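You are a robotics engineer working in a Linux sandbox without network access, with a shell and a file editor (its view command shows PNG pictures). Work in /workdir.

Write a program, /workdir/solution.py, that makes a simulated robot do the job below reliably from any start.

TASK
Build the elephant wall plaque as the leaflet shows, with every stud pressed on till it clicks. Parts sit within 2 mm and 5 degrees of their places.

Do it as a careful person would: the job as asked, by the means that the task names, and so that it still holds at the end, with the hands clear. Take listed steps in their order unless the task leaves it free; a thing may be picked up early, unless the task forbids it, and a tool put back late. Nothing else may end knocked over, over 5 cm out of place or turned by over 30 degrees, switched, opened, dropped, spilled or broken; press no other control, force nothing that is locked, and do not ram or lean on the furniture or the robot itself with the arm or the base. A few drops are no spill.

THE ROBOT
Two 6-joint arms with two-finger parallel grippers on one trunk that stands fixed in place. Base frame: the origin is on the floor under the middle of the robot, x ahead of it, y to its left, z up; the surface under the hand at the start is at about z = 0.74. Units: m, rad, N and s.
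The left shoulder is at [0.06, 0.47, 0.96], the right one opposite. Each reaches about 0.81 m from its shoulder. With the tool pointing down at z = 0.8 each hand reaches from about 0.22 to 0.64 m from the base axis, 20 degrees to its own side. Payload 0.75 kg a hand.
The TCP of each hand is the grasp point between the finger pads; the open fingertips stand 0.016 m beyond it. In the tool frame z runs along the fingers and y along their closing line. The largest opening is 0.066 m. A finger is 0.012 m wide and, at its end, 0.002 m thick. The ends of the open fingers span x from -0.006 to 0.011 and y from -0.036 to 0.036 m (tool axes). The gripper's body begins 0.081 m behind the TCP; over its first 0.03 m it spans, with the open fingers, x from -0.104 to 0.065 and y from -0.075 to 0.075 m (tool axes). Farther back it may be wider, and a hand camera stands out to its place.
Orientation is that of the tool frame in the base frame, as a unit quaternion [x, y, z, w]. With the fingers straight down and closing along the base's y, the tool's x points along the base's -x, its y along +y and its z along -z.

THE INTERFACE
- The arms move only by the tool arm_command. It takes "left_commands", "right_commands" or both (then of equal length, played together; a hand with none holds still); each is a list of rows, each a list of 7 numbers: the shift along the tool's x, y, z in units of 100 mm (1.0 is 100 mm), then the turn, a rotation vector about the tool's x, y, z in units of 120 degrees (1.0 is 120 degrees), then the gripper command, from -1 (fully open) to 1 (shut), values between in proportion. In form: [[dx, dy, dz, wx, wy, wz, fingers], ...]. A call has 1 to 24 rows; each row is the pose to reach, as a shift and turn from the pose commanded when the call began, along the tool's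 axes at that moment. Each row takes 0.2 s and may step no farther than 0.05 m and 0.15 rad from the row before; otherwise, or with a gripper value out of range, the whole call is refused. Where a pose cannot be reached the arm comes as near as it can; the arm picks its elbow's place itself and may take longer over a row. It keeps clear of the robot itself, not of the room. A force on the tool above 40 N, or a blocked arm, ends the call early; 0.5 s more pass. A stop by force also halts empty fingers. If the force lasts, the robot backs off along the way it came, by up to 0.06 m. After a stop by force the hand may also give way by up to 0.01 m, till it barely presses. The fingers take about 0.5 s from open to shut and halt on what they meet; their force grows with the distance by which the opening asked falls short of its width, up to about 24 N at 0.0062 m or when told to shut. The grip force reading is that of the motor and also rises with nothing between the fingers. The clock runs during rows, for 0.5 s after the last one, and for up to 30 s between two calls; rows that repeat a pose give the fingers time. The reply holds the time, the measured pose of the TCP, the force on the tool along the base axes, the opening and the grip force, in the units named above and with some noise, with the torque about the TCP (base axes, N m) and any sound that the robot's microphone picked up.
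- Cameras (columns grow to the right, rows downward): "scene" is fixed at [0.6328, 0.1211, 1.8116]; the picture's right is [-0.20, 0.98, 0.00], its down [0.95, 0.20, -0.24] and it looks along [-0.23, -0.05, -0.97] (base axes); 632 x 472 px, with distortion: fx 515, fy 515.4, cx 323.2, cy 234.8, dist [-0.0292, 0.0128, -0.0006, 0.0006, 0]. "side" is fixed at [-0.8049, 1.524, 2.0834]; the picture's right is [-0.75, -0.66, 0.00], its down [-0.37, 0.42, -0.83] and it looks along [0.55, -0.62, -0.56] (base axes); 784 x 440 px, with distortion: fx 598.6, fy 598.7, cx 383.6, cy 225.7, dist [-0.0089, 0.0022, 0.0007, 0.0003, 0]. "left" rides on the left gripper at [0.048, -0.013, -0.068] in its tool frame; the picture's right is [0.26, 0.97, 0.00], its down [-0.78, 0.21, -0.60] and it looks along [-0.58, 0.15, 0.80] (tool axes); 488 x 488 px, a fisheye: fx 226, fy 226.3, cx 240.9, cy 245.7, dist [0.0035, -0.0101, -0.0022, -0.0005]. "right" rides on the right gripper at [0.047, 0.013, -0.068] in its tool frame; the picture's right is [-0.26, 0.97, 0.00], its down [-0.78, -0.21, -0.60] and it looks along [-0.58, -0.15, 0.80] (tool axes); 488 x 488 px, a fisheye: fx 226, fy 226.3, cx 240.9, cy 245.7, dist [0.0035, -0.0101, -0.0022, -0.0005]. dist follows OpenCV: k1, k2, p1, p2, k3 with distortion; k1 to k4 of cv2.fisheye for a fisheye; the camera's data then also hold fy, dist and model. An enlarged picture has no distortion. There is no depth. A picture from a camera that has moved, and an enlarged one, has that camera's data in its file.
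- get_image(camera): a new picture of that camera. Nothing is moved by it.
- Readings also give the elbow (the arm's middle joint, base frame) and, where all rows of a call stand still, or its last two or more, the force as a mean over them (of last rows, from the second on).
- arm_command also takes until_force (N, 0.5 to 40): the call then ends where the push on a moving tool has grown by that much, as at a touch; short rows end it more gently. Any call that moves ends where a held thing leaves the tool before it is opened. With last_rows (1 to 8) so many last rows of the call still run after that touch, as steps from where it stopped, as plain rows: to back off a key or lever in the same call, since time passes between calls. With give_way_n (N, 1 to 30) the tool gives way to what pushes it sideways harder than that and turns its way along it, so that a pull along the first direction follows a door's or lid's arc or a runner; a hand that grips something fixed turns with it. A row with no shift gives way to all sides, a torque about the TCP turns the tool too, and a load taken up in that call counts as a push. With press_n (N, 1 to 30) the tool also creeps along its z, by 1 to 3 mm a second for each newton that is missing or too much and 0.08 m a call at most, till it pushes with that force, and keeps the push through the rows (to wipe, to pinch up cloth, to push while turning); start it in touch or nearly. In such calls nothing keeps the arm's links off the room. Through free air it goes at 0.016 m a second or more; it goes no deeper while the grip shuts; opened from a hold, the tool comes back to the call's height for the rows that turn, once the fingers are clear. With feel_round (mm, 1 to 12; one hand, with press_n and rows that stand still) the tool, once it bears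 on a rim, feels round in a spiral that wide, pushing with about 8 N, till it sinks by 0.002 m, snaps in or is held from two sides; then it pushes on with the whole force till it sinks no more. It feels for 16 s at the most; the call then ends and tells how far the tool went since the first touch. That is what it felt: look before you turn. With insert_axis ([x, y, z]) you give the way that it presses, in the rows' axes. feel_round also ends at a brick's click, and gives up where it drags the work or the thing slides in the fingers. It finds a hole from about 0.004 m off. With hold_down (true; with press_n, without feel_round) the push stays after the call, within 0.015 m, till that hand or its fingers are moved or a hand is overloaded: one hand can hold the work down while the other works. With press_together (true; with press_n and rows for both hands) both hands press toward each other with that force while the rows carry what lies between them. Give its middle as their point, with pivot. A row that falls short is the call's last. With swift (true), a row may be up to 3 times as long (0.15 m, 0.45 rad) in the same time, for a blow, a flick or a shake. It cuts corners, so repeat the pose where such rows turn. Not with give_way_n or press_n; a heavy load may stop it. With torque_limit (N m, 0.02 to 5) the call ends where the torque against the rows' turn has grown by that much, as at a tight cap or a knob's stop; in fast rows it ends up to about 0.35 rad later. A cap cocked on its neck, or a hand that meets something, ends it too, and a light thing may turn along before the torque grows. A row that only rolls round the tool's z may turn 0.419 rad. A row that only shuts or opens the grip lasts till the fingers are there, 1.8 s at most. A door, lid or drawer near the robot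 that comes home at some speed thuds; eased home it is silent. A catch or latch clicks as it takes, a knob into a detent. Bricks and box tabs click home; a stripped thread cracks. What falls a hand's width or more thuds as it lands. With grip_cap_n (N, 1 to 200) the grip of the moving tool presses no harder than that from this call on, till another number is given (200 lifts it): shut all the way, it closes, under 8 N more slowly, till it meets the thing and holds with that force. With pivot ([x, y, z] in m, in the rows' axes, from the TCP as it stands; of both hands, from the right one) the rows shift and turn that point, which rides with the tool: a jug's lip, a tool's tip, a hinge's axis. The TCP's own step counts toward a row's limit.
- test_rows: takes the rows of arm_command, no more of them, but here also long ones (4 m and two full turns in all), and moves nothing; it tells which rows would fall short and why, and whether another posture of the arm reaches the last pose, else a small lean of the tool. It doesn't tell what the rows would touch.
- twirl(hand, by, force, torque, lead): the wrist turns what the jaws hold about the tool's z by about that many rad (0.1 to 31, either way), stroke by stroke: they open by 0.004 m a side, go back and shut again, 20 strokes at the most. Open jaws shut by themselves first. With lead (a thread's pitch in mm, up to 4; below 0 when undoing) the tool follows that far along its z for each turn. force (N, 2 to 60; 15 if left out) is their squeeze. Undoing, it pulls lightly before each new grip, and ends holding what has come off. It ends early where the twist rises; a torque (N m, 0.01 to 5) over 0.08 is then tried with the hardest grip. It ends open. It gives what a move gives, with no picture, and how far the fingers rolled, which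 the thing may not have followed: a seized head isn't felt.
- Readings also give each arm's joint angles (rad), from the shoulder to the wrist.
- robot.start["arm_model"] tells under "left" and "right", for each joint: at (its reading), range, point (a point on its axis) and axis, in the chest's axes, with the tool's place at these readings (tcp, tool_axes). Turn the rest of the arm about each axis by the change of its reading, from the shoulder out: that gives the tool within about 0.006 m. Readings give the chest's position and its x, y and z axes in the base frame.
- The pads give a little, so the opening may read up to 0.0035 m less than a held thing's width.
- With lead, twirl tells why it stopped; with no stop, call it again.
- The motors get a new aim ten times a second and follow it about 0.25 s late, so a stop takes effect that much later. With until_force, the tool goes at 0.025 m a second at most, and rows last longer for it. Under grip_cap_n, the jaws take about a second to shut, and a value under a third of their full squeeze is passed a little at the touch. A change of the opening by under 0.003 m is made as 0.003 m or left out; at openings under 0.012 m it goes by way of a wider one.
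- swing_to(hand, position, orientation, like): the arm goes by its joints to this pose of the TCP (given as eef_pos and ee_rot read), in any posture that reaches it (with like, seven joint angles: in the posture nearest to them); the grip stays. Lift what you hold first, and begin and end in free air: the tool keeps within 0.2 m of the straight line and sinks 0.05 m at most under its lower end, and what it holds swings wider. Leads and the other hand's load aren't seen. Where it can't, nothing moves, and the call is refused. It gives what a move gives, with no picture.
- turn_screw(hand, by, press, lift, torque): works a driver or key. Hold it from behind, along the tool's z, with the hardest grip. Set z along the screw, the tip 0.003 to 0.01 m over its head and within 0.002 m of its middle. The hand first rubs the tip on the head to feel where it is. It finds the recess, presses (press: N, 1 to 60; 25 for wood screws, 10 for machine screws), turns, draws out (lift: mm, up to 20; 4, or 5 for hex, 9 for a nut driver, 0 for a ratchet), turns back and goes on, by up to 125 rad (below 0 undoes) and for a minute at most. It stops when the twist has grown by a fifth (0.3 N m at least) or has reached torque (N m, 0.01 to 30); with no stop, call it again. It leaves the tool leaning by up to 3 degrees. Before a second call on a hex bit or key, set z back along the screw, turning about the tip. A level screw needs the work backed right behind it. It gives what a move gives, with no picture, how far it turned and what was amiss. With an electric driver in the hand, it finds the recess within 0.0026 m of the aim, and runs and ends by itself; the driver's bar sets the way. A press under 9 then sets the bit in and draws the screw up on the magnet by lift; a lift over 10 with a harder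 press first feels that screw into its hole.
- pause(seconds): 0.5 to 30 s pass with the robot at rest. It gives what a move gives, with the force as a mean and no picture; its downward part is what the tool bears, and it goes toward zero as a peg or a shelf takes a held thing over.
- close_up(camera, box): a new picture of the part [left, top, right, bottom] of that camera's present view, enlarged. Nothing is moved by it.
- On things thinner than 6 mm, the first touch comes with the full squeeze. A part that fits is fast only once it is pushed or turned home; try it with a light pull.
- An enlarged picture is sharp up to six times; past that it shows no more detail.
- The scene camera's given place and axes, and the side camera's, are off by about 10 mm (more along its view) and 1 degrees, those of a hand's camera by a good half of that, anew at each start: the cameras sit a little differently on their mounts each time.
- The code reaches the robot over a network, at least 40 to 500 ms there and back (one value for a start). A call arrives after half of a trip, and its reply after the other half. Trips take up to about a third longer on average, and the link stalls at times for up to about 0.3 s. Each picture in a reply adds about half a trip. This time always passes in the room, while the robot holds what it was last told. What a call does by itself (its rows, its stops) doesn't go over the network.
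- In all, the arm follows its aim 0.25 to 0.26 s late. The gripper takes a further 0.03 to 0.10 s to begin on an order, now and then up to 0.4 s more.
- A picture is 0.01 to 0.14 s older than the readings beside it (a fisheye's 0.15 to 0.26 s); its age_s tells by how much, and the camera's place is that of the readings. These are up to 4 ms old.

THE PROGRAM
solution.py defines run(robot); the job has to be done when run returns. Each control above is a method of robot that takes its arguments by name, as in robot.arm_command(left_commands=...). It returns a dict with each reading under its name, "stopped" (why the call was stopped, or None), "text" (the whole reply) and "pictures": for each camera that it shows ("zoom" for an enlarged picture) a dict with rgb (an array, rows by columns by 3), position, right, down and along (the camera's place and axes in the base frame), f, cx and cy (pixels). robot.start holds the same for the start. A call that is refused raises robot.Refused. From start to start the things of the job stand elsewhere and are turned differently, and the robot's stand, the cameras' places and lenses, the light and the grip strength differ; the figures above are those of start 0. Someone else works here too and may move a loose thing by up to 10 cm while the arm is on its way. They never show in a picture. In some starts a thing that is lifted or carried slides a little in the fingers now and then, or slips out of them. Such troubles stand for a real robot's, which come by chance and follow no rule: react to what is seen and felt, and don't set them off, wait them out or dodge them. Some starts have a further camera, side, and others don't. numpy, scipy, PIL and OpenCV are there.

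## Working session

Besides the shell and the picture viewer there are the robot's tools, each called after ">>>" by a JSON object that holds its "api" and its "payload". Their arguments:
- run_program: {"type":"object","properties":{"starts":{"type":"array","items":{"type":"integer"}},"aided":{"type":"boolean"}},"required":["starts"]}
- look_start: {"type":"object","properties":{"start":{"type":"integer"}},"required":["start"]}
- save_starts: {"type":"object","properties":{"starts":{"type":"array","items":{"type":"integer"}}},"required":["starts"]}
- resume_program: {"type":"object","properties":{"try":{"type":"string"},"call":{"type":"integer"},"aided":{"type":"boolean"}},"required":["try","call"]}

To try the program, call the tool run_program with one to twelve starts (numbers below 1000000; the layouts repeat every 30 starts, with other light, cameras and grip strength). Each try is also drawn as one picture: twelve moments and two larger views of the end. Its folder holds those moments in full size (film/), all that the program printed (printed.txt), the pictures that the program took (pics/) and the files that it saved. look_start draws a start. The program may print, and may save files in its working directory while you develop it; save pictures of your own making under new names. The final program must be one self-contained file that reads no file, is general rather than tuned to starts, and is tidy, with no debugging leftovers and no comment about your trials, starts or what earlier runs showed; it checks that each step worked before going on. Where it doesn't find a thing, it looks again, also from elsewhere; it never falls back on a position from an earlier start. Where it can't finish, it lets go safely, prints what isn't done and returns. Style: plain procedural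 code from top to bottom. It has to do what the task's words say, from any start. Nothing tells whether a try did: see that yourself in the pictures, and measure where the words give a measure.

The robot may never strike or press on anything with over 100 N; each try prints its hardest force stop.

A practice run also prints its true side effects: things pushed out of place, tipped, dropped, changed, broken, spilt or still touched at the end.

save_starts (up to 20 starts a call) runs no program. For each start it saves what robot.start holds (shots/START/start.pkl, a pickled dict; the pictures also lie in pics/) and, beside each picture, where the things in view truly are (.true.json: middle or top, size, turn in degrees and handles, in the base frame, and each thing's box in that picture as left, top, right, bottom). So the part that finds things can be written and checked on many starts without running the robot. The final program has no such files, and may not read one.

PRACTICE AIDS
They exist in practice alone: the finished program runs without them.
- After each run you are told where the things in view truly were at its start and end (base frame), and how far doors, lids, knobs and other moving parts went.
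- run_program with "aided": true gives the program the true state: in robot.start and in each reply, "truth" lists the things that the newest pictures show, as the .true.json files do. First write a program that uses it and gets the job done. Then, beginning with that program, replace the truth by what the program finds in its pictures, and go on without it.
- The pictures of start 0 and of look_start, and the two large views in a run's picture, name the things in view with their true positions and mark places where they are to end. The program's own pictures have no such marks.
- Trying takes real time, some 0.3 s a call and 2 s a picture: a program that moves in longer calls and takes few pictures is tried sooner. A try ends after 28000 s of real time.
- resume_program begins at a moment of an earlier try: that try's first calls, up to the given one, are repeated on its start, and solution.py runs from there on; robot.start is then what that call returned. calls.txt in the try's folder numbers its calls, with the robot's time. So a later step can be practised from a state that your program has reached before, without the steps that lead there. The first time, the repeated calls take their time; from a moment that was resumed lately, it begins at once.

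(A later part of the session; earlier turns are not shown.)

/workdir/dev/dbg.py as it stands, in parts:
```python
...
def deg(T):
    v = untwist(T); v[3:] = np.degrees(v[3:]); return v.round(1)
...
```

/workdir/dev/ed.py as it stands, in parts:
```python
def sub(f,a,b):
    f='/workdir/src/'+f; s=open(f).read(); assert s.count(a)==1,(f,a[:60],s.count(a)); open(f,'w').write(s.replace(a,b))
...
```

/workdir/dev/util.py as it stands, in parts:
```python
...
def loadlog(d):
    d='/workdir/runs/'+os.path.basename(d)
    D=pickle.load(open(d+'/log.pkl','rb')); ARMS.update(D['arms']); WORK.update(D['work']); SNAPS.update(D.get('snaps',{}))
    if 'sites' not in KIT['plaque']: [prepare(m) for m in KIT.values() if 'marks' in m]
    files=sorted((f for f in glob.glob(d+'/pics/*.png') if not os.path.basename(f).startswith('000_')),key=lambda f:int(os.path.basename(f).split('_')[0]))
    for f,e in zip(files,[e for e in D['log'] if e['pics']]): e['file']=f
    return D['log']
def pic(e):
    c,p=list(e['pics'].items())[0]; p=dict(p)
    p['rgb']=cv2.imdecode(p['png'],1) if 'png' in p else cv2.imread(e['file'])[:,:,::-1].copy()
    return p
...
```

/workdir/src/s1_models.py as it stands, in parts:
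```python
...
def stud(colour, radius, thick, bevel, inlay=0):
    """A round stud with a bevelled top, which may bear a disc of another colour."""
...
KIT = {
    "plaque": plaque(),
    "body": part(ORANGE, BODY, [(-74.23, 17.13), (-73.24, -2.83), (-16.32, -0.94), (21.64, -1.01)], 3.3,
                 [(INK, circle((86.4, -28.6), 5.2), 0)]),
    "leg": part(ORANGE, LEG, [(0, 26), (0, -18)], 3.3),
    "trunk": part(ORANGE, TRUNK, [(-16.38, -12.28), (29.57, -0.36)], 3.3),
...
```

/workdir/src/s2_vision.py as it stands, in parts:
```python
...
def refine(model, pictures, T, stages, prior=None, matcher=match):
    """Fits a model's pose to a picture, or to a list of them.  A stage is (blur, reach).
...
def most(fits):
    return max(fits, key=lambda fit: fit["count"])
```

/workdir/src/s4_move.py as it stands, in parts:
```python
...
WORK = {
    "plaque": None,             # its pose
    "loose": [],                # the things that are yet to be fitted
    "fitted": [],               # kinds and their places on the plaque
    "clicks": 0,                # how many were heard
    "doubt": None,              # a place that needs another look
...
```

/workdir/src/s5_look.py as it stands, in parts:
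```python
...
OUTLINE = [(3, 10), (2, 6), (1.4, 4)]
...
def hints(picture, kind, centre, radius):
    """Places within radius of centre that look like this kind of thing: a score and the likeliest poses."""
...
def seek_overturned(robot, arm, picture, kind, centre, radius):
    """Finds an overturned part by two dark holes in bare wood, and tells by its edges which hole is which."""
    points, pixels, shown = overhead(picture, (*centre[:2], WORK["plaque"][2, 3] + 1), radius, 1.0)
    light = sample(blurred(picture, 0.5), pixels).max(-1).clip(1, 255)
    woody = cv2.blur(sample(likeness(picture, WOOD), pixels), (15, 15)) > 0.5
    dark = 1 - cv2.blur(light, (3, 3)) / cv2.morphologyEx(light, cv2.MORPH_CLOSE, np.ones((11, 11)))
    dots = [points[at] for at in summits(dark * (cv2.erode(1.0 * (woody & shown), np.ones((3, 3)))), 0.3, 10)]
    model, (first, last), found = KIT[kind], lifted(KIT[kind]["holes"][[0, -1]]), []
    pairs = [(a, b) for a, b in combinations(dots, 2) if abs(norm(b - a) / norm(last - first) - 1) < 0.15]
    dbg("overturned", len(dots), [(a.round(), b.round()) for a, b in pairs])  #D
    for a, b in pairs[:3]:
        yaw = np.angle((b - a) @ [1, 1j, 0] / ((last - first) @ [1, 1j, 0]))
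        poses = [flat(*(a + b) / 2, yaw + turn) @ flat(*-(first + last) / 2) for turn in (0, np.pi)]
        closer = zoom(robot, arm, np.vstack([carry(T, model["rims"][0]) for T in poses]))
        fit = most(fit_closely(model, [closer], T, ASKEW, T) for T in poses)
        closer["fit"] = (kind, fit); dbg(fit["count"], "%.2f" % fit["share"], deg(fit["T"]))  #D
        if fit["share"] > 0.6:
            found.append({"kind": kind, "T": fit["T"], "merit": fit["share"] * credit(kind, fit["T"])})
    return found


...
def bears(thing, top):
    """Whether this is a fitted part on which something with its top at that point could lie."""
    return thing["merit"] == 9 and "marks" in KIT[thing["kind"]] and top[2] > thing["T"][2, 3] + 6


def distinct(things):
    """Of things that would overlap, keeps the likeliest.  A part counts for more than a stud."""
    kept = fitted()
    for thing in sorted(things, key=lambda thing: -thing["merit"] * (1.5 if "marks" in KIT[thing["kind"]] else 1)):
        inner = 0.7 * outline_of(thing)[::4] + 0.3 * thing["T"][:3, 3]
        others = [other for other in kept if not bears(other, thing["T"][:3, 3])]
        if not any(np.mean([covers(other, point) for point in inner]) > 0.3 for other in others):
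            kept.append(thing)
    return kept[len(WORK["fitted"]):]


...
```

>>> {"api": "run_program", "payload": {"starts": [61,63,46], "aided": true}}

```text
start 61: the program ran to its end; ended at 724 s after 410 calls; force stops 0; side effects: none; picture: runs/036_start61/film.png
truly, at the start (base frame, m): elephant plaque middle [0.391, 0.117, 0.765], turned 102.0 degrees; elephant body middle [0.336, 0.442, 0.75], turned -89.0 degrees; elephant trunk middle [0.435, 0.506, 0.75], turned -89.0 degrees; red howdah middle [0.553, -0.132, 0.75], turned -89.0 degrees; elephant head middle [0.438, 0.382, 0.75], turned -89.0 degrees; saddle cloth middle [0.531, 0.483, 0.75], turned -112.0 degrees; elephant ear middle [0.691, 0.377, 0.745], turned -16.0 degrees; elephant leg middle [0.358, -0.119, 0.75], turned -89.0 degrees; elephant leg middle [0.345, -0.166, 0.75], turned -89.0 degrees; elephant leg middle [0.36, -0.231, 0.75], turned -89.0 degrees; elephant leg middle [0.361, -0.287, 0.75], turned -89.0 degrees; mirror stud middle [0.481, -0.118, 0.75], turned -89.0 degrees; mirror stud middle [0.482, -0.161, 0.75], turned -89.0 degrees; mirror stud middle [0.515, -0.209, 0.75], turned -80.0 degrees; mirror stud middle [0.484, -0.249, 0.75], turned -89.0 degrees; mirror stud middle [0.485, -0.291, 0.75], turned -89.0 degrees
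truly, at the end (base frame, m): elephant plaque middle [0.391, 0.117, 0.765], turned 102.0 degrees; elephant body middle [0.416, 0.509, 0.754], turned 91.0 degrees; elephant trunk middle [0.436, 0.62, 0.745], turned -153.0 degrees; red howdah middle [0.473, -0.109, 0.76], turned 107.0 degrees; elephant head middle [0.397, 0.358, 0.75], turned -160.0 degrees; saddle cloth middle [0.526, 0.455, 0.75], turned 167.0 degrees; elephant ear middle [0.691, 0.377, 0.745], turned -16.0 degrees; elephant leg middle [0.358, -0.119, 0.75], turned -89.0 degrees; elephant leg middle [0.345, -0.166, 0.75], turned -89.0 degrees; elephant leg middle [0.36, -0.231, 0.75], turned -89.0 degrees; elephant leg middle [0.387, -0.337, 0.755], turned -165.0 degrees; mirror stud middle [0.481, -0.118, 0.75], turned -89.0 degrees; mirror stud middle [0.482, -0.161, 0.75], turned -89.0 degrees; mirror stud middle [0.515, -0.209, 0.75], turned -80.0 degrees; mirror stud middle [0.484, -0.249, 0.75], turned -89.0 degrees; mirror stud middle [0.485, -0.291, 0.75], turned -89.0 degrees

start 63: the program ran to its end; ended at 1074 s after 557 calls; force stops 0; side effects: none; picture: runs/036_start63/film.png
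truly, at the start (base frame, m): elephant plaque middle [0.397, 0.086, 0.765], turned -95.0 degrees; elephant body middle [0.292, 0.418, 0.75], turned -89.0 degrees; elephant trunk middle [0.391, 0.481, 0.75], turned -89.0 degrees; red howdah middle [0.493, -0.192, 0.75], turned -88.0 degrees; elephant head middle [0.393, 0.357, 0.75], turned -89.0 degrees; saddle cloth middle [0.502, 0.376, 0.75], turned -64.0 degrees; elephant ear middle [0.657, 0.392, 0.745], turned -152.0 degrees; elephant leg middle [0.298, -0.181, 0.75], turned -88.0 degrees; elephant leg middle [0.299, -0.237, 0.75], turned -88.0 degrees; elephant leg middle [0.301, -0.293, 0.75], turned -88.0 degrees; elephant leg middle [0.303, -0.349, 0.75], turned -88.0 degrees; mirror stud middle [0.421, -0.178, 0.75], turned -88.0 degrees; mirror stud middle [0.434, -0.224, 0.75], turned -61.0 degrees; mirror stud middle [0.466, -0.267, 0.75], turned -26.0 degrees; mirror stud middle [0.425, -0.31, 0.75], turned -88.0 degrees; mirror stud middle [0.427, -0.352, 0.75], turned -88.0 degrees
truly, at the end (base frame, m): elephant plaque middle [0.397, 0.086, 0.765], turned -95.0 degrees; elephant body middle [0.363, 0.574, 0.754], turned -100.0 degrees; elephant trunk middle [0.445, 0.453, 0.75], turned -87.0 degrees; red howdah middle [0.379, -0.174, 0.762], turned 126.0 degrees; elephant head middle [0.42, 0.341, 0.75], turned 104.0 degrees; saddle cloth middle [0.471, 0.342, 0.756], turned 29.0 degrees; elephant ear middle [0.592, 0.49, 0.745], turned -158.0 degrees; elephant leg middle [0.298, -0.181, 0.75], turned -88.0 degrees; elephant leg middle [0.299, -0.237, 0.75], turned -88.0 degrees; elephant leg middle [0.301, -0.293, 0.75], turned -88.0 degrees; elephant leg middle [0.361, -0.473, 0.745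], turned 13.0 degrees; mirror stud middle [0.421, -0.178, 0.75], turned -88.0 degrees; mirror stud middle [0.434, -0.224, 0.75], turned -61.0 degrees; mirror stud middle [0.466, -0.267, 0.75], turned -26.0 degrees; mirror stud middle [0.425, -0.31, 0.75], turned -88.0 degrees; mirror stud middle [0.427, -0.352, 0.75], turned -88.0 degrees

start 46: the program ran to its end; ended at 2051 s after 1092 calls; force stops 0; side effects: none; picture: runs/036_start46/film.png
truly, at the start (base frame, m): elephant plaque middle [0.501, 0.037, 0.765], turned -6.0 degrees; elephant body middle [0.359, 0.352, 0.75], turned -92.0 degrees; elephant trunk middle [0.461, 0.411, 0.75], turned -92.0 degrees; red howdah middle [0.595, -0.169, 0.75], turned -43.0 degrees; elephant head middle [0.457, 0.287, 0.75], turned -92.0 degrees; saddle cloth middle [0.569, 0.374, 0.75], turned 71.0 degrees; elephant ear middle [0.704, 0.35, 0.745], turned 30.0 degrees; elephant leg middle [0.379, -0.164, 0.75], turned 58.0 degrees; elephant leg middle [0.41, -0.228, 0.75], turned -89.0 degrees; elephant leg middle [0.411, -0.284, 0.75], turned -89.0 degrees; elephant leg middle [0.412, -0.34, 0.75], turned -89.0 degrees; mirror stud middle [0.592, -0.27, 0.75], turned 112.0 degrees; mirror stud middle [0.525, -0.199, 0.75], turned 161.0 degrees; mirror stud middle [0.44, -0.153, 0.75], turned -105.0 degrees; mirror stud middle [0.535, -0.303, 0.75], turned -89.0 degrees; mirror stud middle [0.536, -0.345, 0.75], turned -89.0 degrees
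truly, at the end (base frame, m): elephant plaque middle [0.501, 0.037, 0.765], turned -6.0 degrees; elephant body middle [0.345, 0.31, 0.777], turned -78.0 degrees; elephant trunk middle [0.457, 0.494, 0.753], turned 52.0 degrees; red howdah middle [0.471, -0.25, 0.757], turned 106.0 degrees; elephant head middle [0.451, 0.246, 0.755], turned -51.0 degrees; saddle cloth middle [0.609, 0.328, 0.756], turned 85.0 degrees; elephant ear middle [0.643, 0.325, 0.745], turned -17.0 degrees; elephant leg middle [0.379, -0.164, 0.75], turned 58.0 degrees; elephant leg middle [0.29, -0.151, 0.745], turned -15.0 degrees; elephant leg middle [0.411, -0.284, 0.75], turned -89.0 degrees; elephant leg middle [0.412, -0.34, 0.75], turned -89.0 degrees; mirror stud middle [0.592, -0.27, 0.75], turned 111.0 degrees; mirror stud middle [0.525, -0.199, 0.75], turned 161.0 degrees; mirror stud middle [0.44, -0.153, 0.75], turned -105.0 degrees; mirror stud middle [0.535, -0.303, 0.75], turned -89.0 degrees; mirror stud middle [0.536, -0.345, 0.75], turned -89.0 degrees
```

```bash
cd /workdir; for s in 61 63 46; do echo == $s; grep -H "EXP\|END [0-9]\|STOPPED" runs/036_start$s/dbg.txt | sed 's/^[^[]*//' | cut -c1-110 | tr '\n' ';' ; echo; done
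```

```text
== 61
[71] EXP over ear;[71] EXP no flip no hand can take the ear;[78] EXP over howdah;[96] END 2.9 11;[115] EXP found 0 lacking False;[115] EXP over leg;[128] END 1.7 29;[144] EXP found 1 lacking False;[164] END 1.7 61;[179] EXP found 0 lacking False;[179] EXP over head;[193] END 2.6 23;[194] STOPPED stopped in row 13 (left hand): the held thing left the tool; the commanded pose is now the measu;[194] EXP no flip the left arm didn't get to its goal (stopped in row 13 (left hand): the held thing left the ;[205] EXP over trunk;[222] END 0.4 32;[243] EXP found 0 lacking True;[263] EXP found 1 lacking False;[280] END 0.1 68;[281] STOPPED stopped in row 5 (left hand): the held thing left the tool; the commanded pose is now the measur;[281] EXP trouble the left arm didn't get to its goal (stopped in row 5 (left hand): the held thing left the t;[292] EXP found 0 lacking False;[292] EXP over cloth;[311] END 1.2 34;[334] EXP found 1 lacking False;[353] END 1.2 68;[371] EXP found 0 lacking False;[371] EXP over body;[389] END 3.1 13;[393] STOPPED it is out of reach;[393] EXP no flip the left arm didn't get to its goal (it is out of reach);[395] STOPPED it is out of reach;
== 63
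[74] EXP over ear;[92] END 2.4 17;[107] EXP found 1 lacking False;[122] END 0.2 47;[134] EXP found 0 lacking False;[134] EXP over howdah;[153] END 2.1 27;[165] EXP found 1 lacking False;[181] END 2.1 53;[198] EXP found 0 lacking False;[198] EXP over leg;[216] END 4.4 11;[233] EXP found 1 lacking False;[252] END 1.9 33;[270] EXP found 0 lacking False;[270] EXP over head;[284] END 2.7 20;[303] EXP found 1 lacking False;[317] END 2.5 37;[331] EXP found 0 lacking False;[331] EXP over trunk;[334] EXP no flip the trunk isn't where it was;[344] EXP over cloth;[358] END 2.8 28;[376] EXP found 1 lacking False;[394] END 2.8 56;[412] EXP found 0 lacking False;[412] EXP over body;[433] END 6.1 3;[450] EXP found 1 lacking False;[467] END 2.9 20;[486] EXP found 1 lacking False;[508] END 0.8 67;[527] EXP found 1 lacking False;[543] END 0.5 119;[557] EXP found 0 lacking False;
== 46
[72] EXP over ear;[90] END 7.5 3;[104] EXP found 1 lacking False;[123] END 3.0 17;[135] EXP found 0 lacking False;[135] EXP over howdah;[156] END 3.0 8;[173] EXP found 1 lacking False;[193] END 3.0 20;[194] STOPPED stopped in row 22 (right hand): the held thing left the tool; the commanded pose is now the meas;[194] EXP trouble the right arm didn't get to its goal (stopped in row 22 (right hand): the held thing left th;[204] EXP found 0 lacking False;[204] EXP over leg;[217] END 4.2 24;[233] EXP found 1 lacking False;[250] END 0.7 56;[255] STOPPED it is out of reach;[255] EXP trouble the right arm didn't get to its goal (it is out of reach);[258] STOPPED it is out of reach;[268] EXP found 0 lacking False;[268] EXP over head;[284] END 2.1 27;[301] EXP found 1 lacking False;[318] END 2.1 55;[333] EXP found 0 lacking False;[333] EXP over trunk;[346] END 0.3 34;[361] EXP found 1 lacking False;[364] EXP trouble a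 tray's rim is in the way beside the overturned trunk;[367] EXP found 1 lacking False;[385] END 0.0 68;[399] EXP found 0 lacking False;[399] EXP over cloth;[417] END 2.3 23;[434] EXP found 0 lacking True;[466] EXP found 1 lacking False;[469] EXP trouble the overturned cloth isn't where it was;[483] EXP found 1 lacking False;[486] EXP trouble the overturned cloth isn't where it was;[588] EXP found 1 lacking False;[593] EXP trouble the overturned cloth isn't where it was;[608] EXP over body;[626] END 0.8 25;[649] EXP found 0 lacking True;[741] EXP found 1 lacking False;[741] EXP trouble no hand can take the overturned body;[903] EXP trouble no body is to be seen;[1090] EXP trouble no body is to be seen;
```

View /workdir/runs/036_start46/film.png

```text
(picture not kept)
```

```bash
cd /workdir; awk -F'[][]' '$2>=417 && $2<=608' runs/036_start46/dbg.txt | cut -c1-230 | head -70; cat dev/show.py; cat src/s2_vision.py
```

```text
[417] measure cloth outline 96 1.00 [ 0.6  0.1  0.8 -1.   0.8 -0.1] lines 566 0.83 [ 0.6 -0.   0.2  0.  -0.  -0. ]
[417] END 2.3 23
[417] END [565.18 360.47 799.54] [ 0.63  0.75 -0.17] [ 0.59  0.95  1.5  -1.48  1.44  2.38]
[428] overturned 6 []
[433] overturned 7 []
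[434] look round [565.18 360.47 729.59] ear0.94 hea0.92 leg0.91 leg0.90 leg0.90 leg0.73 bod0.64 tru0.62 how0.58 yel0.83 yel0.82 mir0.67 mir0.66 yel0.57 mir0.55 mir0.53 bla0.50 mir0.45
[434] EXP found 0 lacking True
[438] overturned 10 [(array([546., 177., 731.]), array([531., 140., 731.]))]
[439] 30 0.21 [ 544.7  157.4  732.4    2.5    9.6 -105.3]
[441] survey left 200 ear0.94 hea0.92 leg0.91 leg0.90 leg0.90 leg0.73 bod0.64 tru0.62 how0.58 yel0.83 yel0.82 mir0.67 mir0.66 yel0.57 mir0.55 mir0.53 bla0.50 mir0.45
[443] overturned 10 [(array([336., 241., 731.]), array([309., 211., 731.])), (array([641., 243., 731.]), array([676., 217., 731.]))]
[444] 19 0.12 [ 328.5  223.4  730.4   -1.7   -2.5 -128.7]
[445] 46 0.37 [651.  221.4 730.4  12.3  14.7 153.4]
[446] survey left 340 ear0.94 hea0.92 leg0.91 leg0.90 leg0.90 leg0.73 bod0.64 tru0.62 how0.58 yel0.83 yel0.82 mir0.67 mir0.66 yel0.57 mir0.55 mir0.53 bla0.50 mir0.45
[448] overturned 9 [(array([343., 396., 731.]), array([318., 362., 731.])), (array([660., 368., 731.]), array([629., 393., 731.]))]
[449] 33 0.26 [322.9 386.5 725.7  -8.2 -11.7  41.8]
[450] TIME 413 cpu 72 mem 316
[450] 39 0.31 [644.  379.6 731.1 -10.7  -5.4 130.2]
[451] survey left 480 ear0.94 hea0.92 leg0.91 leg0.90 leg0.90 leg0.73 bod0.64 tru0.62 how0.58 yel0.83 yel0.82 mir0.67 mir0.66 yel0.57 mir0.55 mir0.53 bla0.50 mir0.45
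[455] overturned 10 [(array([521., -76., 731.]), array([483., -70., 731.])), (array([483., -70., 731.]), array([450., -65., 731.])), (array([483., -70., 731.]), array([440., -64., 731.])), (array([450., -65., 731.]), array([416., 
[456] 53 0.30 [495.3 -79.6 731.6   1.  -13.3 171.4]
[457] 53 0.30 [462.4 -75.1 732.9   1.  -12.9 171.5]
[458] 51 0.29 [457.1 -73.5 731.   13.9 -17.5 175.1]
[459] survey right 200 ear0.94 hea0.92 leg0.91 leg0.90 leg0.90 leg0.73 bod0.64 tru0.62 how0.58 yel0.83 yel0.82 mir0.67 mir0.66 yel0.57 mir0.55 mir0.53 bla0.50 mir0.45
[461] overturned 10 [(array([ 397., -378.,  731.]), array([ 359., -377.,  731.])), (array([ 457., -380.,  731.]), array([ 423., -379.,  731.]))]
[462] 99 0.62 [ 381.5 -367.2  721.9   13.8    6.2   -3.9]
[463] 65 0.37 [ 438.3 -367.5  729.6    7.2    5.2   -2.8]
[463] survey right 340 ear0.94 hea0.92 leg0.91 leg0.90 leg0.90 leg0.73 bod0.64 tru0.62 how0.58 yel0.83 yel0.82 mir0.67 mir0.66 ove0.62 yel0.57 mir0.55 mir0.53 bla0.50 mir0.45
[466] survey right 480 ear0.94 hea0.92 leg0.91 leg0.90 leg0.90 leg0.73 bod0.64 tru0.62 how0.58 yel0.83 yel0.82 yel0.73 mir0.67 mir0.66 ove0.62 mir0.55 mir0.53 bla0.50 mir0.45
[466] EXP found 1 lacking False
[466] TURN right 3.0 [ 381.5 -367.2  721.9   13.8    6.2   -3.9]
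[469] measure overturned cloth outline 25 0.25 [ 0.8 -1.3  0.1  0.  -0.   1.5] lines 57 0.44 [ 2.1 -1.3 -3.   0.1 -0.1  1.3]
[469] EXP trouble the overturned cloth isn't where it was
[475] overturned 10 [(array([ 341., -375.,  731.]), array([ 382., -377.,  731.])), (array([ 421., -379.,  731.]), array([ 382., -377.,  731.])), (array([ 406., -378.,  731.]), array([ 447., -380.,  731.]))]
[476] 80 0.50 [ 361.8 -366.4  719.    11.3    0.6   -2.7]
[477] 76 0.43 [ 400.5 -368.5  717.9   11.6    4.2   -3.2]
[478] 72 0.71 [ 429.2 -367.3  739.   -77.1   -1.6   -3.6]
[483] look round [ 381.54 -367.2   729.59] ear0.94 hea0.92 leg0.91 leg0.90 leg0.80 leg0.73 bod0.64 tru0.62 how0.58 yel0.83 yel0.82 yel0.73 ove0.71 mir0.67 mir0.66 mir0.55 mir0.53 bla0.50 mir0.45
[483] EXP found 1 lacking False
[483] TURN right 3.0 [ 429.2 -367.3  739.   -77.1   -1.6   -3.6]
[486] measure overturned cloth outline 3 0.03 [-1.9  4.2  0.3  0.  -0.   2.2] lines 18 0.11 [-2.4 -0.2 -1.3 -0.   0.   3.3]
[486] EXP trouble the overturned cloth isn't where it was
[493] overturned 7 [(array([ 384., -377.,  731.]), array([ 419., -379.,  731.])), (array([ 371., -377.,  731.]), array([ 334., -375.,  731.])), (array([ 419., -379.,  731.]), array([ 452., -380.,  731.]))]
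[494] 72 0.45 [ 402.3 -368.5  717.2   11.4    2.3   -3.2]
[495] 74 0.42 [ 351.3 -365.8  721.5   11.5    1.7   -2.4]
[496] 46 0.30 [ 437.6 -367.4  727.1    5.2   -2.5   -1.4]
[500] TIME 484 cpu 106 mem 316
[501] overturned 10 [(array([ 575., -386.,  731.]), array([ 534., -384.,  731.])), (array([ 408., -380.,  731.]), array([ 451., -382.,  731.])), (array([ 428., -380.,  731.]), array([ 462., -382.,  731.]))]
[502] 44 0.29 [ 556.4 -374.1  733.    -4.3    0.3   -2.3]
[503] 47 0.30 [ 427.5 -370.3  728.3   14.2   -1.1   -1.8]
[504] 42 0.24 [ 442.6 -370.   730.    -5.2   14.6   -1.8]
[504] look round [ 429.19 -367.26  729.59] ear0.94 hea0.92 leg0.91 leg0.90 leg0.82 leg0.73 bod0.64 tru0.62 how0.58 yel0.82 yel0.79 yel0.73 mir0.67 mir0.66 mir0.55 mir0.53 bla0.50 mir0.45
[508] overturned 10 [(array([542., 178., 731.]), array([526., 141., 731.]))]
[509] 33 0.23 [ 538.8  159.2  732.8   -8.8   17.3 -110.7]
[511] survey left 200 ear0.94 hea0.92 leg0.91 leg0.90 leg0.82 leg0.73 bod0.64 tru0.62 how0.58 yel0.82 yel0.79 yel0.73 mir0.67 mir0.66 mir0.55 mir0.53 bla0.50 mir0.45
[513] overturned 10 [(array([314., 219., 731.]), array([289., 186., 731.]))]
[514] 14 0.11 [ 304.6  199.6  730.3   -9.2   -0.8 -120.5]
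[515] survey left 340 ear0.94 hea0.92 leg0.91 leg0.90 leg0.82 leg0.73 bod0.64 tru0.62 how0.58 yel0.82 yel0.79 yel0.73 mir0.67 mir0.66 mir0.55 mir0.53 bla0.50 mir0.45
[517] overturned 7 [(array([631., 392., 731.]), array([664., 366., 731.]))]
[518] 39 0.30 [641.4 367.  734.1  -9.7  16.8 155.4]
[519] survey left 480 ear0.94 hea0.92 leg0.91 leg0.90 leg0.82 leg0.73 bod0.64 tru0.62 how0.58 yel0.82 yel0.79 yel0.73 mir0.67 mir0.66 mir0.55 mir0.53 bla0.50 mir0.45
[523] overturned 10 [(array([462., -68., 731.]), array([496., -73., 731.])), (array([482., -71., 731.]), array([517., -76., 731.])), (array([482., -71., 731.]), array([441., -65., 731.])), (array([418., -61., 731.]), array([451., 
[524] 51 0.29 [478.  -76.6 730.4  -5.9 -14.9 168.8]
[525] 57 0.32 [501.5 -63.3 737.5   3.9  -2.  -10.3]
[526] 51 0.29 [459.5 -74.5 731.8   2.3 -14.6 171.8]
[526] survey right 200 ear0.94 hea0.92 leg0.91 leg0.90 leg0.82 leg0.73 bod0.64 tru0.62 how0.58 yel0.82 yel0.79 yel0.73 mir0.67 mir0.66 mir0.55 mir0.53 bla0.50 mir0.45
[528] overturned 10 []
[528] survey right 340 ear0.94 hea0.92 leg0.91 leg0.90 leg0.82 leg0.73 bod0.64 tru0.62 how0.58 yel0.82 yel0.79 yel0.73 mir0.67 mir0.66 mir0.55 mir0.53 bla0.50 mir0.45
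[530] overturned 10 [(array([ 389., -180.,  731.]), array([ 419., -157.,  731.]))]
[531] 45 0.37 [ 395.  -162.6  732.4  -10.4    0.5   37.4]
from util import *
# show.py run calls [n]: pictures of these calls (a-b,c,...) with fits
S=int(os.environ.get("S",400)); ims=[]
args=sys.argv[1:]; n=int(args.pop()) if len(args)%2 else 3
for run,calls in zip(args[::2],args[1::2]):
    L=loadlog(run); want=[i for c in calls.split(',') for i in range(int(c.split('-')[0]),int(c.split('-')[-1])+1)]
    for i in want:
        e=L[i-1] if i<=len(L) else None
        if e and e['pics']:
            p=pic(e); items=[]
            if 'fit' in p and not os.environ.get('RAW'): items=[(KIT[p['fit'][0]],p['fit'][1])]
            im=overlay(p,items); im=cv2.resize(im,(S,S),interpolation=cv2.INTER_AREA); cv2.putText(im,str(i),(5,20),0,.7,(0,255,255),2); ims.append(im)
grid(ims,n)

# ---------------------------------------------------------------- measuring in pictures

BLURS = 0.1 * 2 ** (np.arange(14) / 2)      # the blurs (mm) at which a model's profiles are kept
SPACINGS = 0.05 + 0.5 * BLURS               # the spacing of a profile's samples at each blur
HALF = 6                                    # a profile has this many samples to each side
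WINDOW = np.hanning(2 * HALF + 5)[2:-2] / np.hanning(2 * HALF + 5)[2:-2].sum()


def project(picture, points):
    """Pixels of points given in the camera's frame."""
    x, y, z = np.moveaxis(points, -1, 0)
    k = picture.get("dist")
    if picture.get("model") == "fisheye":
        r = np.hypot(x, y) + 1e-9
        t = np.arctan2(r, z)
        scale = t * (1 + k[0] * t ** 2 + k[1] * t ** 4 + k[2] * t ** 6 + k[3] * t ** 8) / r
        scale = np.where(t < 1.3, scale, 1e3)
    else:
        scale = 1 / np.maximum(z, 1e-3)
        if k is not None:
            r2 = np.minimum((x * x + y * y) * scale ** 2, 1.5)
            scale = scale * (1 + k[0] * r2 + k[1] * r2 ** 2)
    pixels = np.stack([x * scale * picture["f"] + picture["cx"],
                       y * scale * picture.get("fy", picture["f"]) + picture["cy"]], -1)
    return np.clip(pixels - 0.25 * (picture.get("model") == "fisheye"), -9999, 9999)


def within(picture, pixels, margin=2):
    height, width = picture["rgb"].shape[:2]
    inside = (pixels > margin).all(-1) & (pixels[..., 0] < width - 1 - margin) & (pixels[..., 1] < height - 1 - margin)
    if picture.get("model") == "fisheye":
        inside &= norm(pixels - [width / 2, height / 2], axis=-1) < 0.485 * width
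    return inside


def sample(image, pixels):
    return cv2.remap(image, pixels.astype(np.float32), None, cv2.INTER_CUBIC, borderMode=cv2.BORDER_REPLICATE)


def blurred(picture, blur):
    if blur not in picture:
        picture[blur] = cv2.GaussianBlur(picture["rgb"].astype(np.float32), (0, 0), blur)
    return picture[blur]


def prepare(model):
    """Paints a model and keeps, for sites along all its marks, the colour profile across the mark."""
    grain, low = model["grain"], model["line"].min(0) - 30
    width, height = np.ceil((np.ptp(model["line"], axis=0) + 60) / grain).astype(int)
    canvas = np.full((height, width, 3), model.get("around", model["colour"]), np.uint8)
    dots, lengthwise = model.get("dots", (np.zeros((0, 2)), np.zeros((0, 2))))
    for colour, shape, stroke in ([(model["colour"], model["line"], 0)] + model["marks"]
                                  + [(YELLOW, circle(dot, 1.0), 0) for dot in dots]):
        corners = [np.round((shape - low) / grain * 16).astype(np.int32)]
        if stroke:
            cv2.polylines(canvas, corners, True, colour, round(stroke / grain) - 1, cv2.LINE_8, 4)
        else:
            cv2.fillPoly(canvas, corners, colour, cv2.LINE_8, 4)
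    sites, normals = [], []
    for colour, shape, stroke in model["marks"]:
        points, across = walk(shape, model["step"])
        for side in ((-0.5, 0.5) if stroke > 1 else (0,)):
            sites.append(points + side * stroke * across)
            normals.append(across)
    sites, first = np.unique(np.vstack(sites), axis=0, return_index=True)
    normals = np.vstack([np.vstack(normals)[first], lengthwise, lengthwise])
    repeating = np.arange(len(normals)) >= len(sites)
    sites = np.vstack([sites, dots - lengthwise, dots + lengthwise])
    profiles, channels = [], []
    for blur, step in zip(BLURS, SPACINGS):
        while blur > 3 * grain:
            canvas, grain = cv2.pyrDown(canvas), 2 * grain
        offsets = np.arange(-HALF, HALF + 1) * step
        image = cv2.GaussianBlur(canvas, (0, 0), 0.95 * blur / grain)
        cuts = sample(image, (sites[:, None] + offsets[:, None] * normals[:, None] - low) / grain).astype(float)
        cuts -= np.einsum("nlc,l->nc", cuts, WINDOW)[:, None]
        channels.append(np.einsum("nlc,l->nc", cuts ** 2, WINDOW).argmax(1))
        profiles.append(cuts[np.arange(len(sites)), :, channels[-1]])
    model.update(sites=lifted(sites), normals=lifted(normals), repeating=repeating,
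                 profiles=np.array(profiles), channels=np.array(channels))


def match(model, picture, T, blur, reach):
    """Slides each site's profile along its normal.  T is the model's pose in the camera's frame."""
    sites, normals = model["sites"], model["normals"]
    pixels, size = pixel_sizes(picture, T, sites, normals)
    level = np.round(2 * np.log2(np.maximum(size, 1e-3) * np.hypot(blur, 1.0) / BLURS[0])).astype(int)
    aliased = model["repeating"] & ((reach > 4) | (level > 6))
    use = np.flatnonzero(within(picture, pixels, 5) & (level < len(BLURS)) & ~aliased)
    level = np.maximum(level[use], 0)
    template = model["profiles"][level, use]
    contrast = np.sqrt(template ** 2 @ WINDOW)
    keep = contrast > 4
    use, level, template, contrast = use[keep], level[keep], template[keep], contrast[keep]
    if len(use) < 8:
        return None
    sites, normals, step = sites[use], normals[use], SPACINGS[level]
    offsets = np.arange(-HALF - reach, HALF + reach + 1) * step[:, None]
    pixels = project(picture, carry(T, sites[:, None] + offsets[..., None] * normals[:, None]))
    cuts = sample(blurred(picture, blur), pixels)[np.arange(len(use)), :, model["channels"][level, use]]
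    cuts = sliding_window_view(cuts, 2 * HALF + 1, axis=1)
    spread = np.maximum(cuts ** 2 @ WINDOW - (cuts @ WINDOW) ** 2, 0) + (0.12 * contrast[:, None]) ** 2 + 1
    scores = np.einsum("nkl,nl->nk", cuts, template * WINDOW) / np.sqrt(spread) / contrast[:, None]
    scores *= within(picture, pixels[:, HALF:-HALF], 4)
    return {"use": use, "scores": scores, "step": step, "size": size[use], "slopes": slopes(T, sites, normals)}


def likeness(picture, colour):
    """How well each pixel has this hue, from 0 (grey, or another hue) to 1.  For black: how dark it is."""
    if colour not in picture:
        rgb = blurred(picture, 0.5) + 1
        if colour == BLACK:
            like = 1.25 - rgb.max(-1) / np.percentile(rgb.max(-1), 70) * 1.25
        else:
            hue = np.divide(colour, sum(colour))
            like = 1 - norm(rgb / rgb.sum(-1, keepdims=True) - hue, axis=-1) / norm(hue - 1 / 3)
        picture[colour] = np.clip(like, 0, 1).astype(np.float32)
    return picture[colour]


def match_outline(model, picture, T, blur, reach):
    """Seeks the edge of a thing's colour: at its top or at its foot, whichever the camera sees outermost."""
    eye, rims, normals = inv(T)[:3, 3], model["rims"], model["outward"]
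    seen = (rims - eye) * eye[2] / (eye[2] - rims[..., 2:])
    sites = rims[(seen * normals).sum(-1).argmax(0), np.arange(len(normals))]
    pixels, size = pixel_sizes(picture, T, sites, normals)
    use = np.flatnonzero(within(picture, pixels, 5) & (size < 5))
    if len(use) < 8:
        return None
    sites, normals, size = sites[use], normals[use], size[use]
    step = np.maximum(size, 0.15) * blur / 2
    offsets = np.arange(-3 - reach, 4 + reach) * step[:, None]
    pixels = project(picture, carry(T, sites[:, None] + offsets[..., None] * normals[:, None]))
    cuts = sample(likeness(picture, model["colour"]), pixels)
    fall = sliding_window_view(cuts, 7, axis=1) @ np.array([2, 3, 2, 0, -2, -3, -2]) / 7
    ground = cuts.min(1, keepdims=True).clip(0, 0.45)
    scores = np.tanh(3.5 * fall / (1 - ground)) * within(picture, pixels[:, 3:-3], 4)
    return {"use": use, "scores": scores, "step": step, "size": size, "slopes": slopes(T, sites, normals)}


def match_rings(model, picture, T, blur, reach):
    """Seeks edges as steps of any colour: for a stud, whose sides mirror what is round it, and for bare wood."""
    sites, normals, eye = model["sites"], model["normals"], inv(T)[:3, 3]
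    pixels, size = pixel_sizes(picture, T, sites, normals)
    facing = ((eye - sites) * normals).sum(1) / (eye[2] - sites[:, 2])
    use = np.flatnonzero(within(picture, pixels, 5) & (size < 1) & (facing > np.where(sites[:, 2] < -5, 0.06, -0.7)))
    if len(use) < 8:
        return None
    sites, normals, step = sites[use], normals[use], size[use] * blur / 2
    offsets = np.arange(-3 - reach, 4 + reach) * step[:, None]
    pixels = project(picture, carry(T, sites[:, None] + offsets[..., None] * normals[:, None]))
    cuts = np.sqrt(np.maximum(sample(blurred(picture, blur), pixels), 0) + 8)
    fall = norm(sliding_window_view(cuts, 7, axis=1) @ np.array([1, 2, 2, 0, -2, -2, -1]) / 5, axis=-1)
    scores = fall / (fall + 0.06) * within(picture, pixels[:, 3:-3], 4)
    return {"use": use, "scores": scores, "step": step, "size": size[use], "slopes": slopes(T, sites, normals)}


def pixel_sizes(picture, T, sites, normals):
    """The sites' pixels, and how many mm along each normal a pixel spans."""
    pixels = project(picture, carry(T, sites))
    across = project(picture, carry(T, sites + 0.1 * normals)) - pixels
    along = project(picture, carry(T, sites + 0.1 * np.cross(normals, (0, 0, 1)))) - pixels
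    return pixels, 0.1 * norm(along, axis=1) / (np.abs(across[:, 0] * along[:, 1] - across[:, 1] * along[:, 0]) + 1e-9)


def slopes(T, sites, normals):
    """How far each site seems to move along its normal for a small twist of the model."""
    rays = sites - inv(T)[:3, 3]
    pull = normals.copy()
    pull[:, 2] = -(normals * rays).sum(1) / rays[:, 2]
    return np.c_[pull, np.cross(sites, pull)]


def peaks(found, nearness):
    """The offset (mm) and the score of each site's best match, near ones preferred."""
    scores = found["scores"]
    reach = scores.shape[1] // 2
    left, middle, right = scores[:, :-2], scores[:, 1:-1], scores[:, 2:]
    merit = np.where((middle >= left) & (middle >= right), middle, -1) - nearness * np.abs(np.arange(1 - reach, reach))
    rows, best = np.arange(len(scores)), merit.argmax(1)
    a, b, c = left[rows, best], middle[rows, best], right[rows, best]
    offset = best + 1 - reach + np.clip(0.5 * (a - c) / np.minimum(a - 2 * b + c, -1e-6), -0.5, 0.5)
    return offset * found["step"], np.where(merit[rows, best] > -1, b, 0)


def refine(model, pictures, T, stages, prior=None, matcher=match):
    """Fits a model's pose to a picture, or to a list of them.  A stage is (blur, reach).

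    prior is (pose, the spread of each part of a twist from it).  The result has the pose T, the number
    and share of the sites that agree with it, and its covariance."""
    pictures = pictures if isinstance(pictures, list) else [pictures]
    fit = {"T": T, "count": 0, "share": 0.0, "cov": np.eye(6) * 1e4}
    for blur, reach in stages:
        found = [matcher(model, picture, inv(picture["pose"]) @ T, blur, reach) for picture in pictures]
        found = [f for f in found if f]
        if not found:
            return dict(fit, count=0, share=0.0)
        offset, score = np.hstack([peaks(f, 0.15 / reach) for f in found])
        unit = np.concatenate([np.maximum(f["size"] * np.hypot(blur, 1), 0.12) for f in found])
        rows, offset = np.vstack([f["slopes"] for f in found]) / unit[:, None], offset / unit
        trust = np.clip((score - 0.55) / 0.35, 0, 1)
        stiff = 1 / np.square(prior[1] if prior else (50, 50, 50, 0.3, 0.3, 0.3))
        home = untwist(inv(T) @ prior[0]) if prior else np.zeros(6)
        change = np.zeros(6)
        for scale in np.geomspace(0.4 * reach, 0.35, 8):
            weight = trust / (1 + ((offset - rows @ change) / scale) ** 2 / 2) ** 2
            normal = rows.T @ (rows * weight[:, None]) + np.diag(stiff)
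            change = np.linalg.solve(normal, rows.T @ (weight * offset) + stiff * home)
        T = T @ twist(change)
        good = (np.abs(offset - rows @ change) < 0.8) & (score > 0.7)
        fit = {"T": T, "count": int(good.sum()), "share": good.mean(), "cov": inv(normal)}
        fit["good"] = np.concatenate([f["use"] for f in found])[good]  #D
    return fit


def most(fits):
    return max(fits, key=lambda fit: fit["count"])
```

```bash
cd /workdir/dev; S=420 RAW=1 python show.py 036_start46 428,433,438,443,462,478 3; cat > /tmp/t2.py <<'E'
import sys; sys.path.insert(0,'/workdir/dev')
from util import *
L=loadlog('036_start46')
WORK['fitted']=[]; WORK['missed']=[]
for c in (428,433,438,443):
    e=L[c-1]; p=pic(e); WORK['plaque']=e['plaque']
    for score,poses in hints(p,'cloth',np.array([565,360,730.]),190):
        out=[]
        for spread in ((8, 8, 4, 0.005, 0.005, 0.2),(8,8,6,0.2,0.2,0.2)):
            fit = most(refine(KIT['cloth'], p, T, OUTLINE, (T, spread), match_outline) for T in poses)
            out.append('%.2f %s'%(fit['count']/len(KIT['cloth']['outward']), deg(fit['T'])))
        print(c,'%.2f'%score,*out)
E
python /tmp/t2.py
```

```text
428 0.80 0.92 [612.  323.8 738.3  -0.   -0.   82. ] 0.95 [610.8 324.  739.7  -5.8  -3.4  81.5]
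428 0.35 0.40 [444.8 239.3 730.7  -0.    0.  164.9] 0.38 [445.9 240.8 733.   -0.5   1.1 -18.5]
428 0.27 0.30 [ 483.6  489.9  730.9   -0.    -0.  -151.4] 0.29 [ 484.2  489.8  732.2   -3.     4.2 -148.5]
428 0.25 0.40 [ 367.4  329.6  732.3   -0.     0.  -165.7] 0.34 [ 370.4  326.1  733.2    2.5   -2.9 -151.1]
433 0.70 0.80 [611.2 323.1 737.8  -0.   -0.   82.6] 0.91 [610.2 323.  739.7  -3.   -4.6  82.6]
433 0.33 0.42 [374.5 402.9 731.7   0.   -0.  -87.9] 0.40 [375.3 402.1 733.2   2.3  -2.1 -88. ]
433 0.26 0.27 [ 485.6  490.6  731.5    0.     0.  -128.3] 0.31 [ 485.2  489.5  732.3    1.3    2.  -130.7]
438 0.78 0.75 [613.3 323.8 735.   -0.   -0.   84.8] 1.00 [611.6 323.8 736.   -9.4  -9.   81.8]
438 0.36 0.40 [449.2 244.5 731.3   0.   -0.  -16.4] 0.41 [448.8 244.2 732.    4.   -0.7 -16.7]
438 0.34 0.34 [374.3 372.4 730.5  -0.   -0.   85.5] 0.34 [374.7 372.8 730.5   0.4   0.7  86.1]
443 0.63 0.73 [622.5 328.9 730.8   0.   -0.  173.2] 0.97 [620.6 328.6 729.5  17.6  -2.4 170.8]
443 0.36 0.54 [456.2 251.2 730.9  -0.   -0.  -46.1] 0.51 [456.4 251.4 730.7  -4.    1.4 -45.9]
443 0.36 0.45 [448.2 234.1 731.5  -0.   -0.  174.7] 0.44 [448.  234.5 732.3  -0.2  -4.2 175.4]
443 0.29 0.31 [ 486.2  486.8  731.3    0.     0.  -145.2] 0.34 [ 485.   486.   732.3    3.7    4.  -144.9]
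```

View /tmp/a.png

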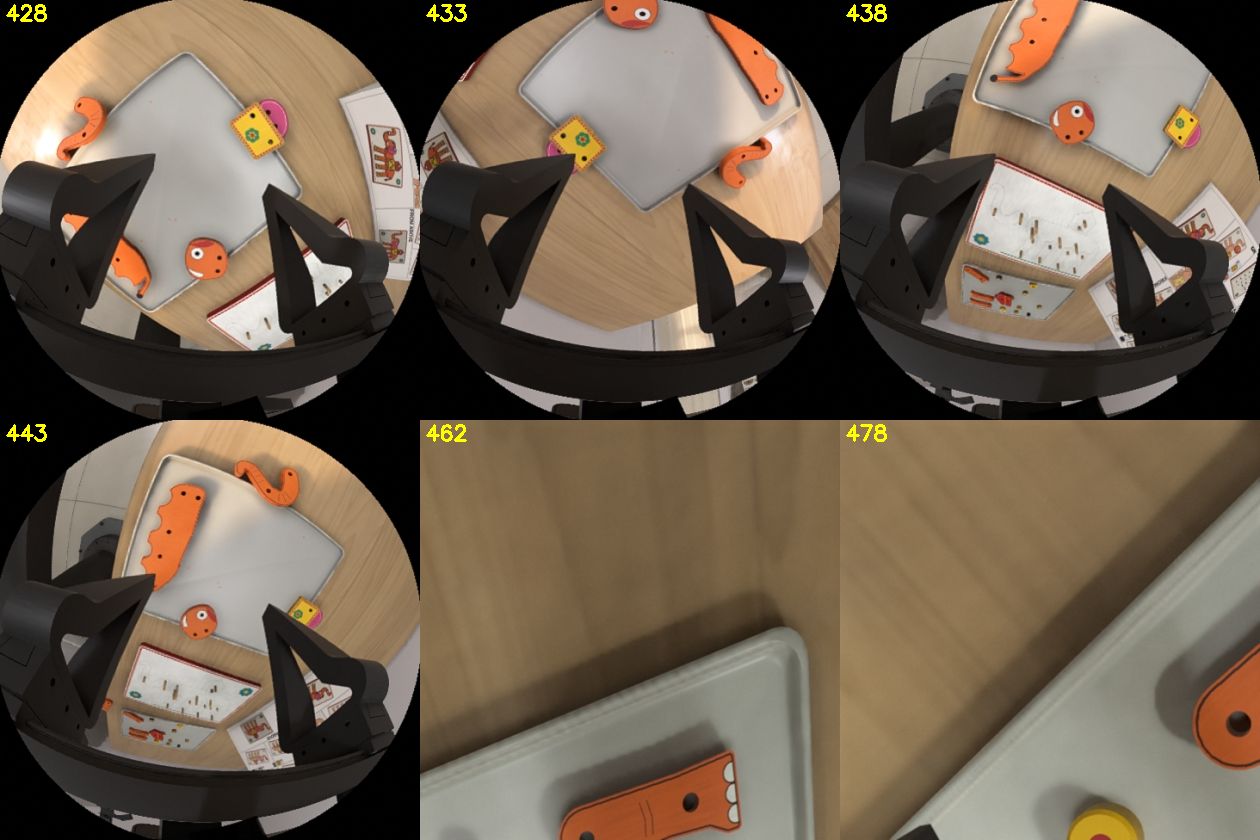

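```bash
cd /workdir/dev; cat > e_.py <<'E'
from ed import *
sub('s5_look.py','''def distinct(things):
    """Of things that would overlap, keeps the likeliest.  A part counts for more than a stud."""
''','''def piled(one, other):
    """Whether two loose parts are so plain and so unlike that both are to be believed where they overlap."""
    models = KIT[one["kind"]], KIT[other["kind"]]
    return (models[0]["colour"] != models[1]["colour"] and all("marks" in model for model in models)
            and all(0.6 < thing["merit"] < 9 for thing in (one, other)))


def distinct(things):
    """Of things that would overlap, keeps the likeliest.  A part counts for more than a stud."""
''')
sub('s5_look.py','''if not bears(other, thing["T"][:3, 3])]''','''if not bears(other, thing["T"][:3, 3]) and not piled(thing, other)]''')
sub('s5_look.py','''        if fit["share"] > 0.6:
            found.append({"kind": kind, "T": fit["T"], "merit": fit["share"]''','''        if fit["share"] > 0.6 and fit["T"][2, 2] > 0.85:
            found.append({"kind": kind, "T": fit["T"], "merit": fit["share"]''')
E
python e_.py; cd ..; sh dev/mk.sh full.py; rm -rf runs/02[3-9]_* ; df -h /workdir | tail -1; rm -rf /tmp/src_037; cp -r src /tmp/src_037
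```

```text
/dev/vda        252G  7.3G   74G   9% /
```

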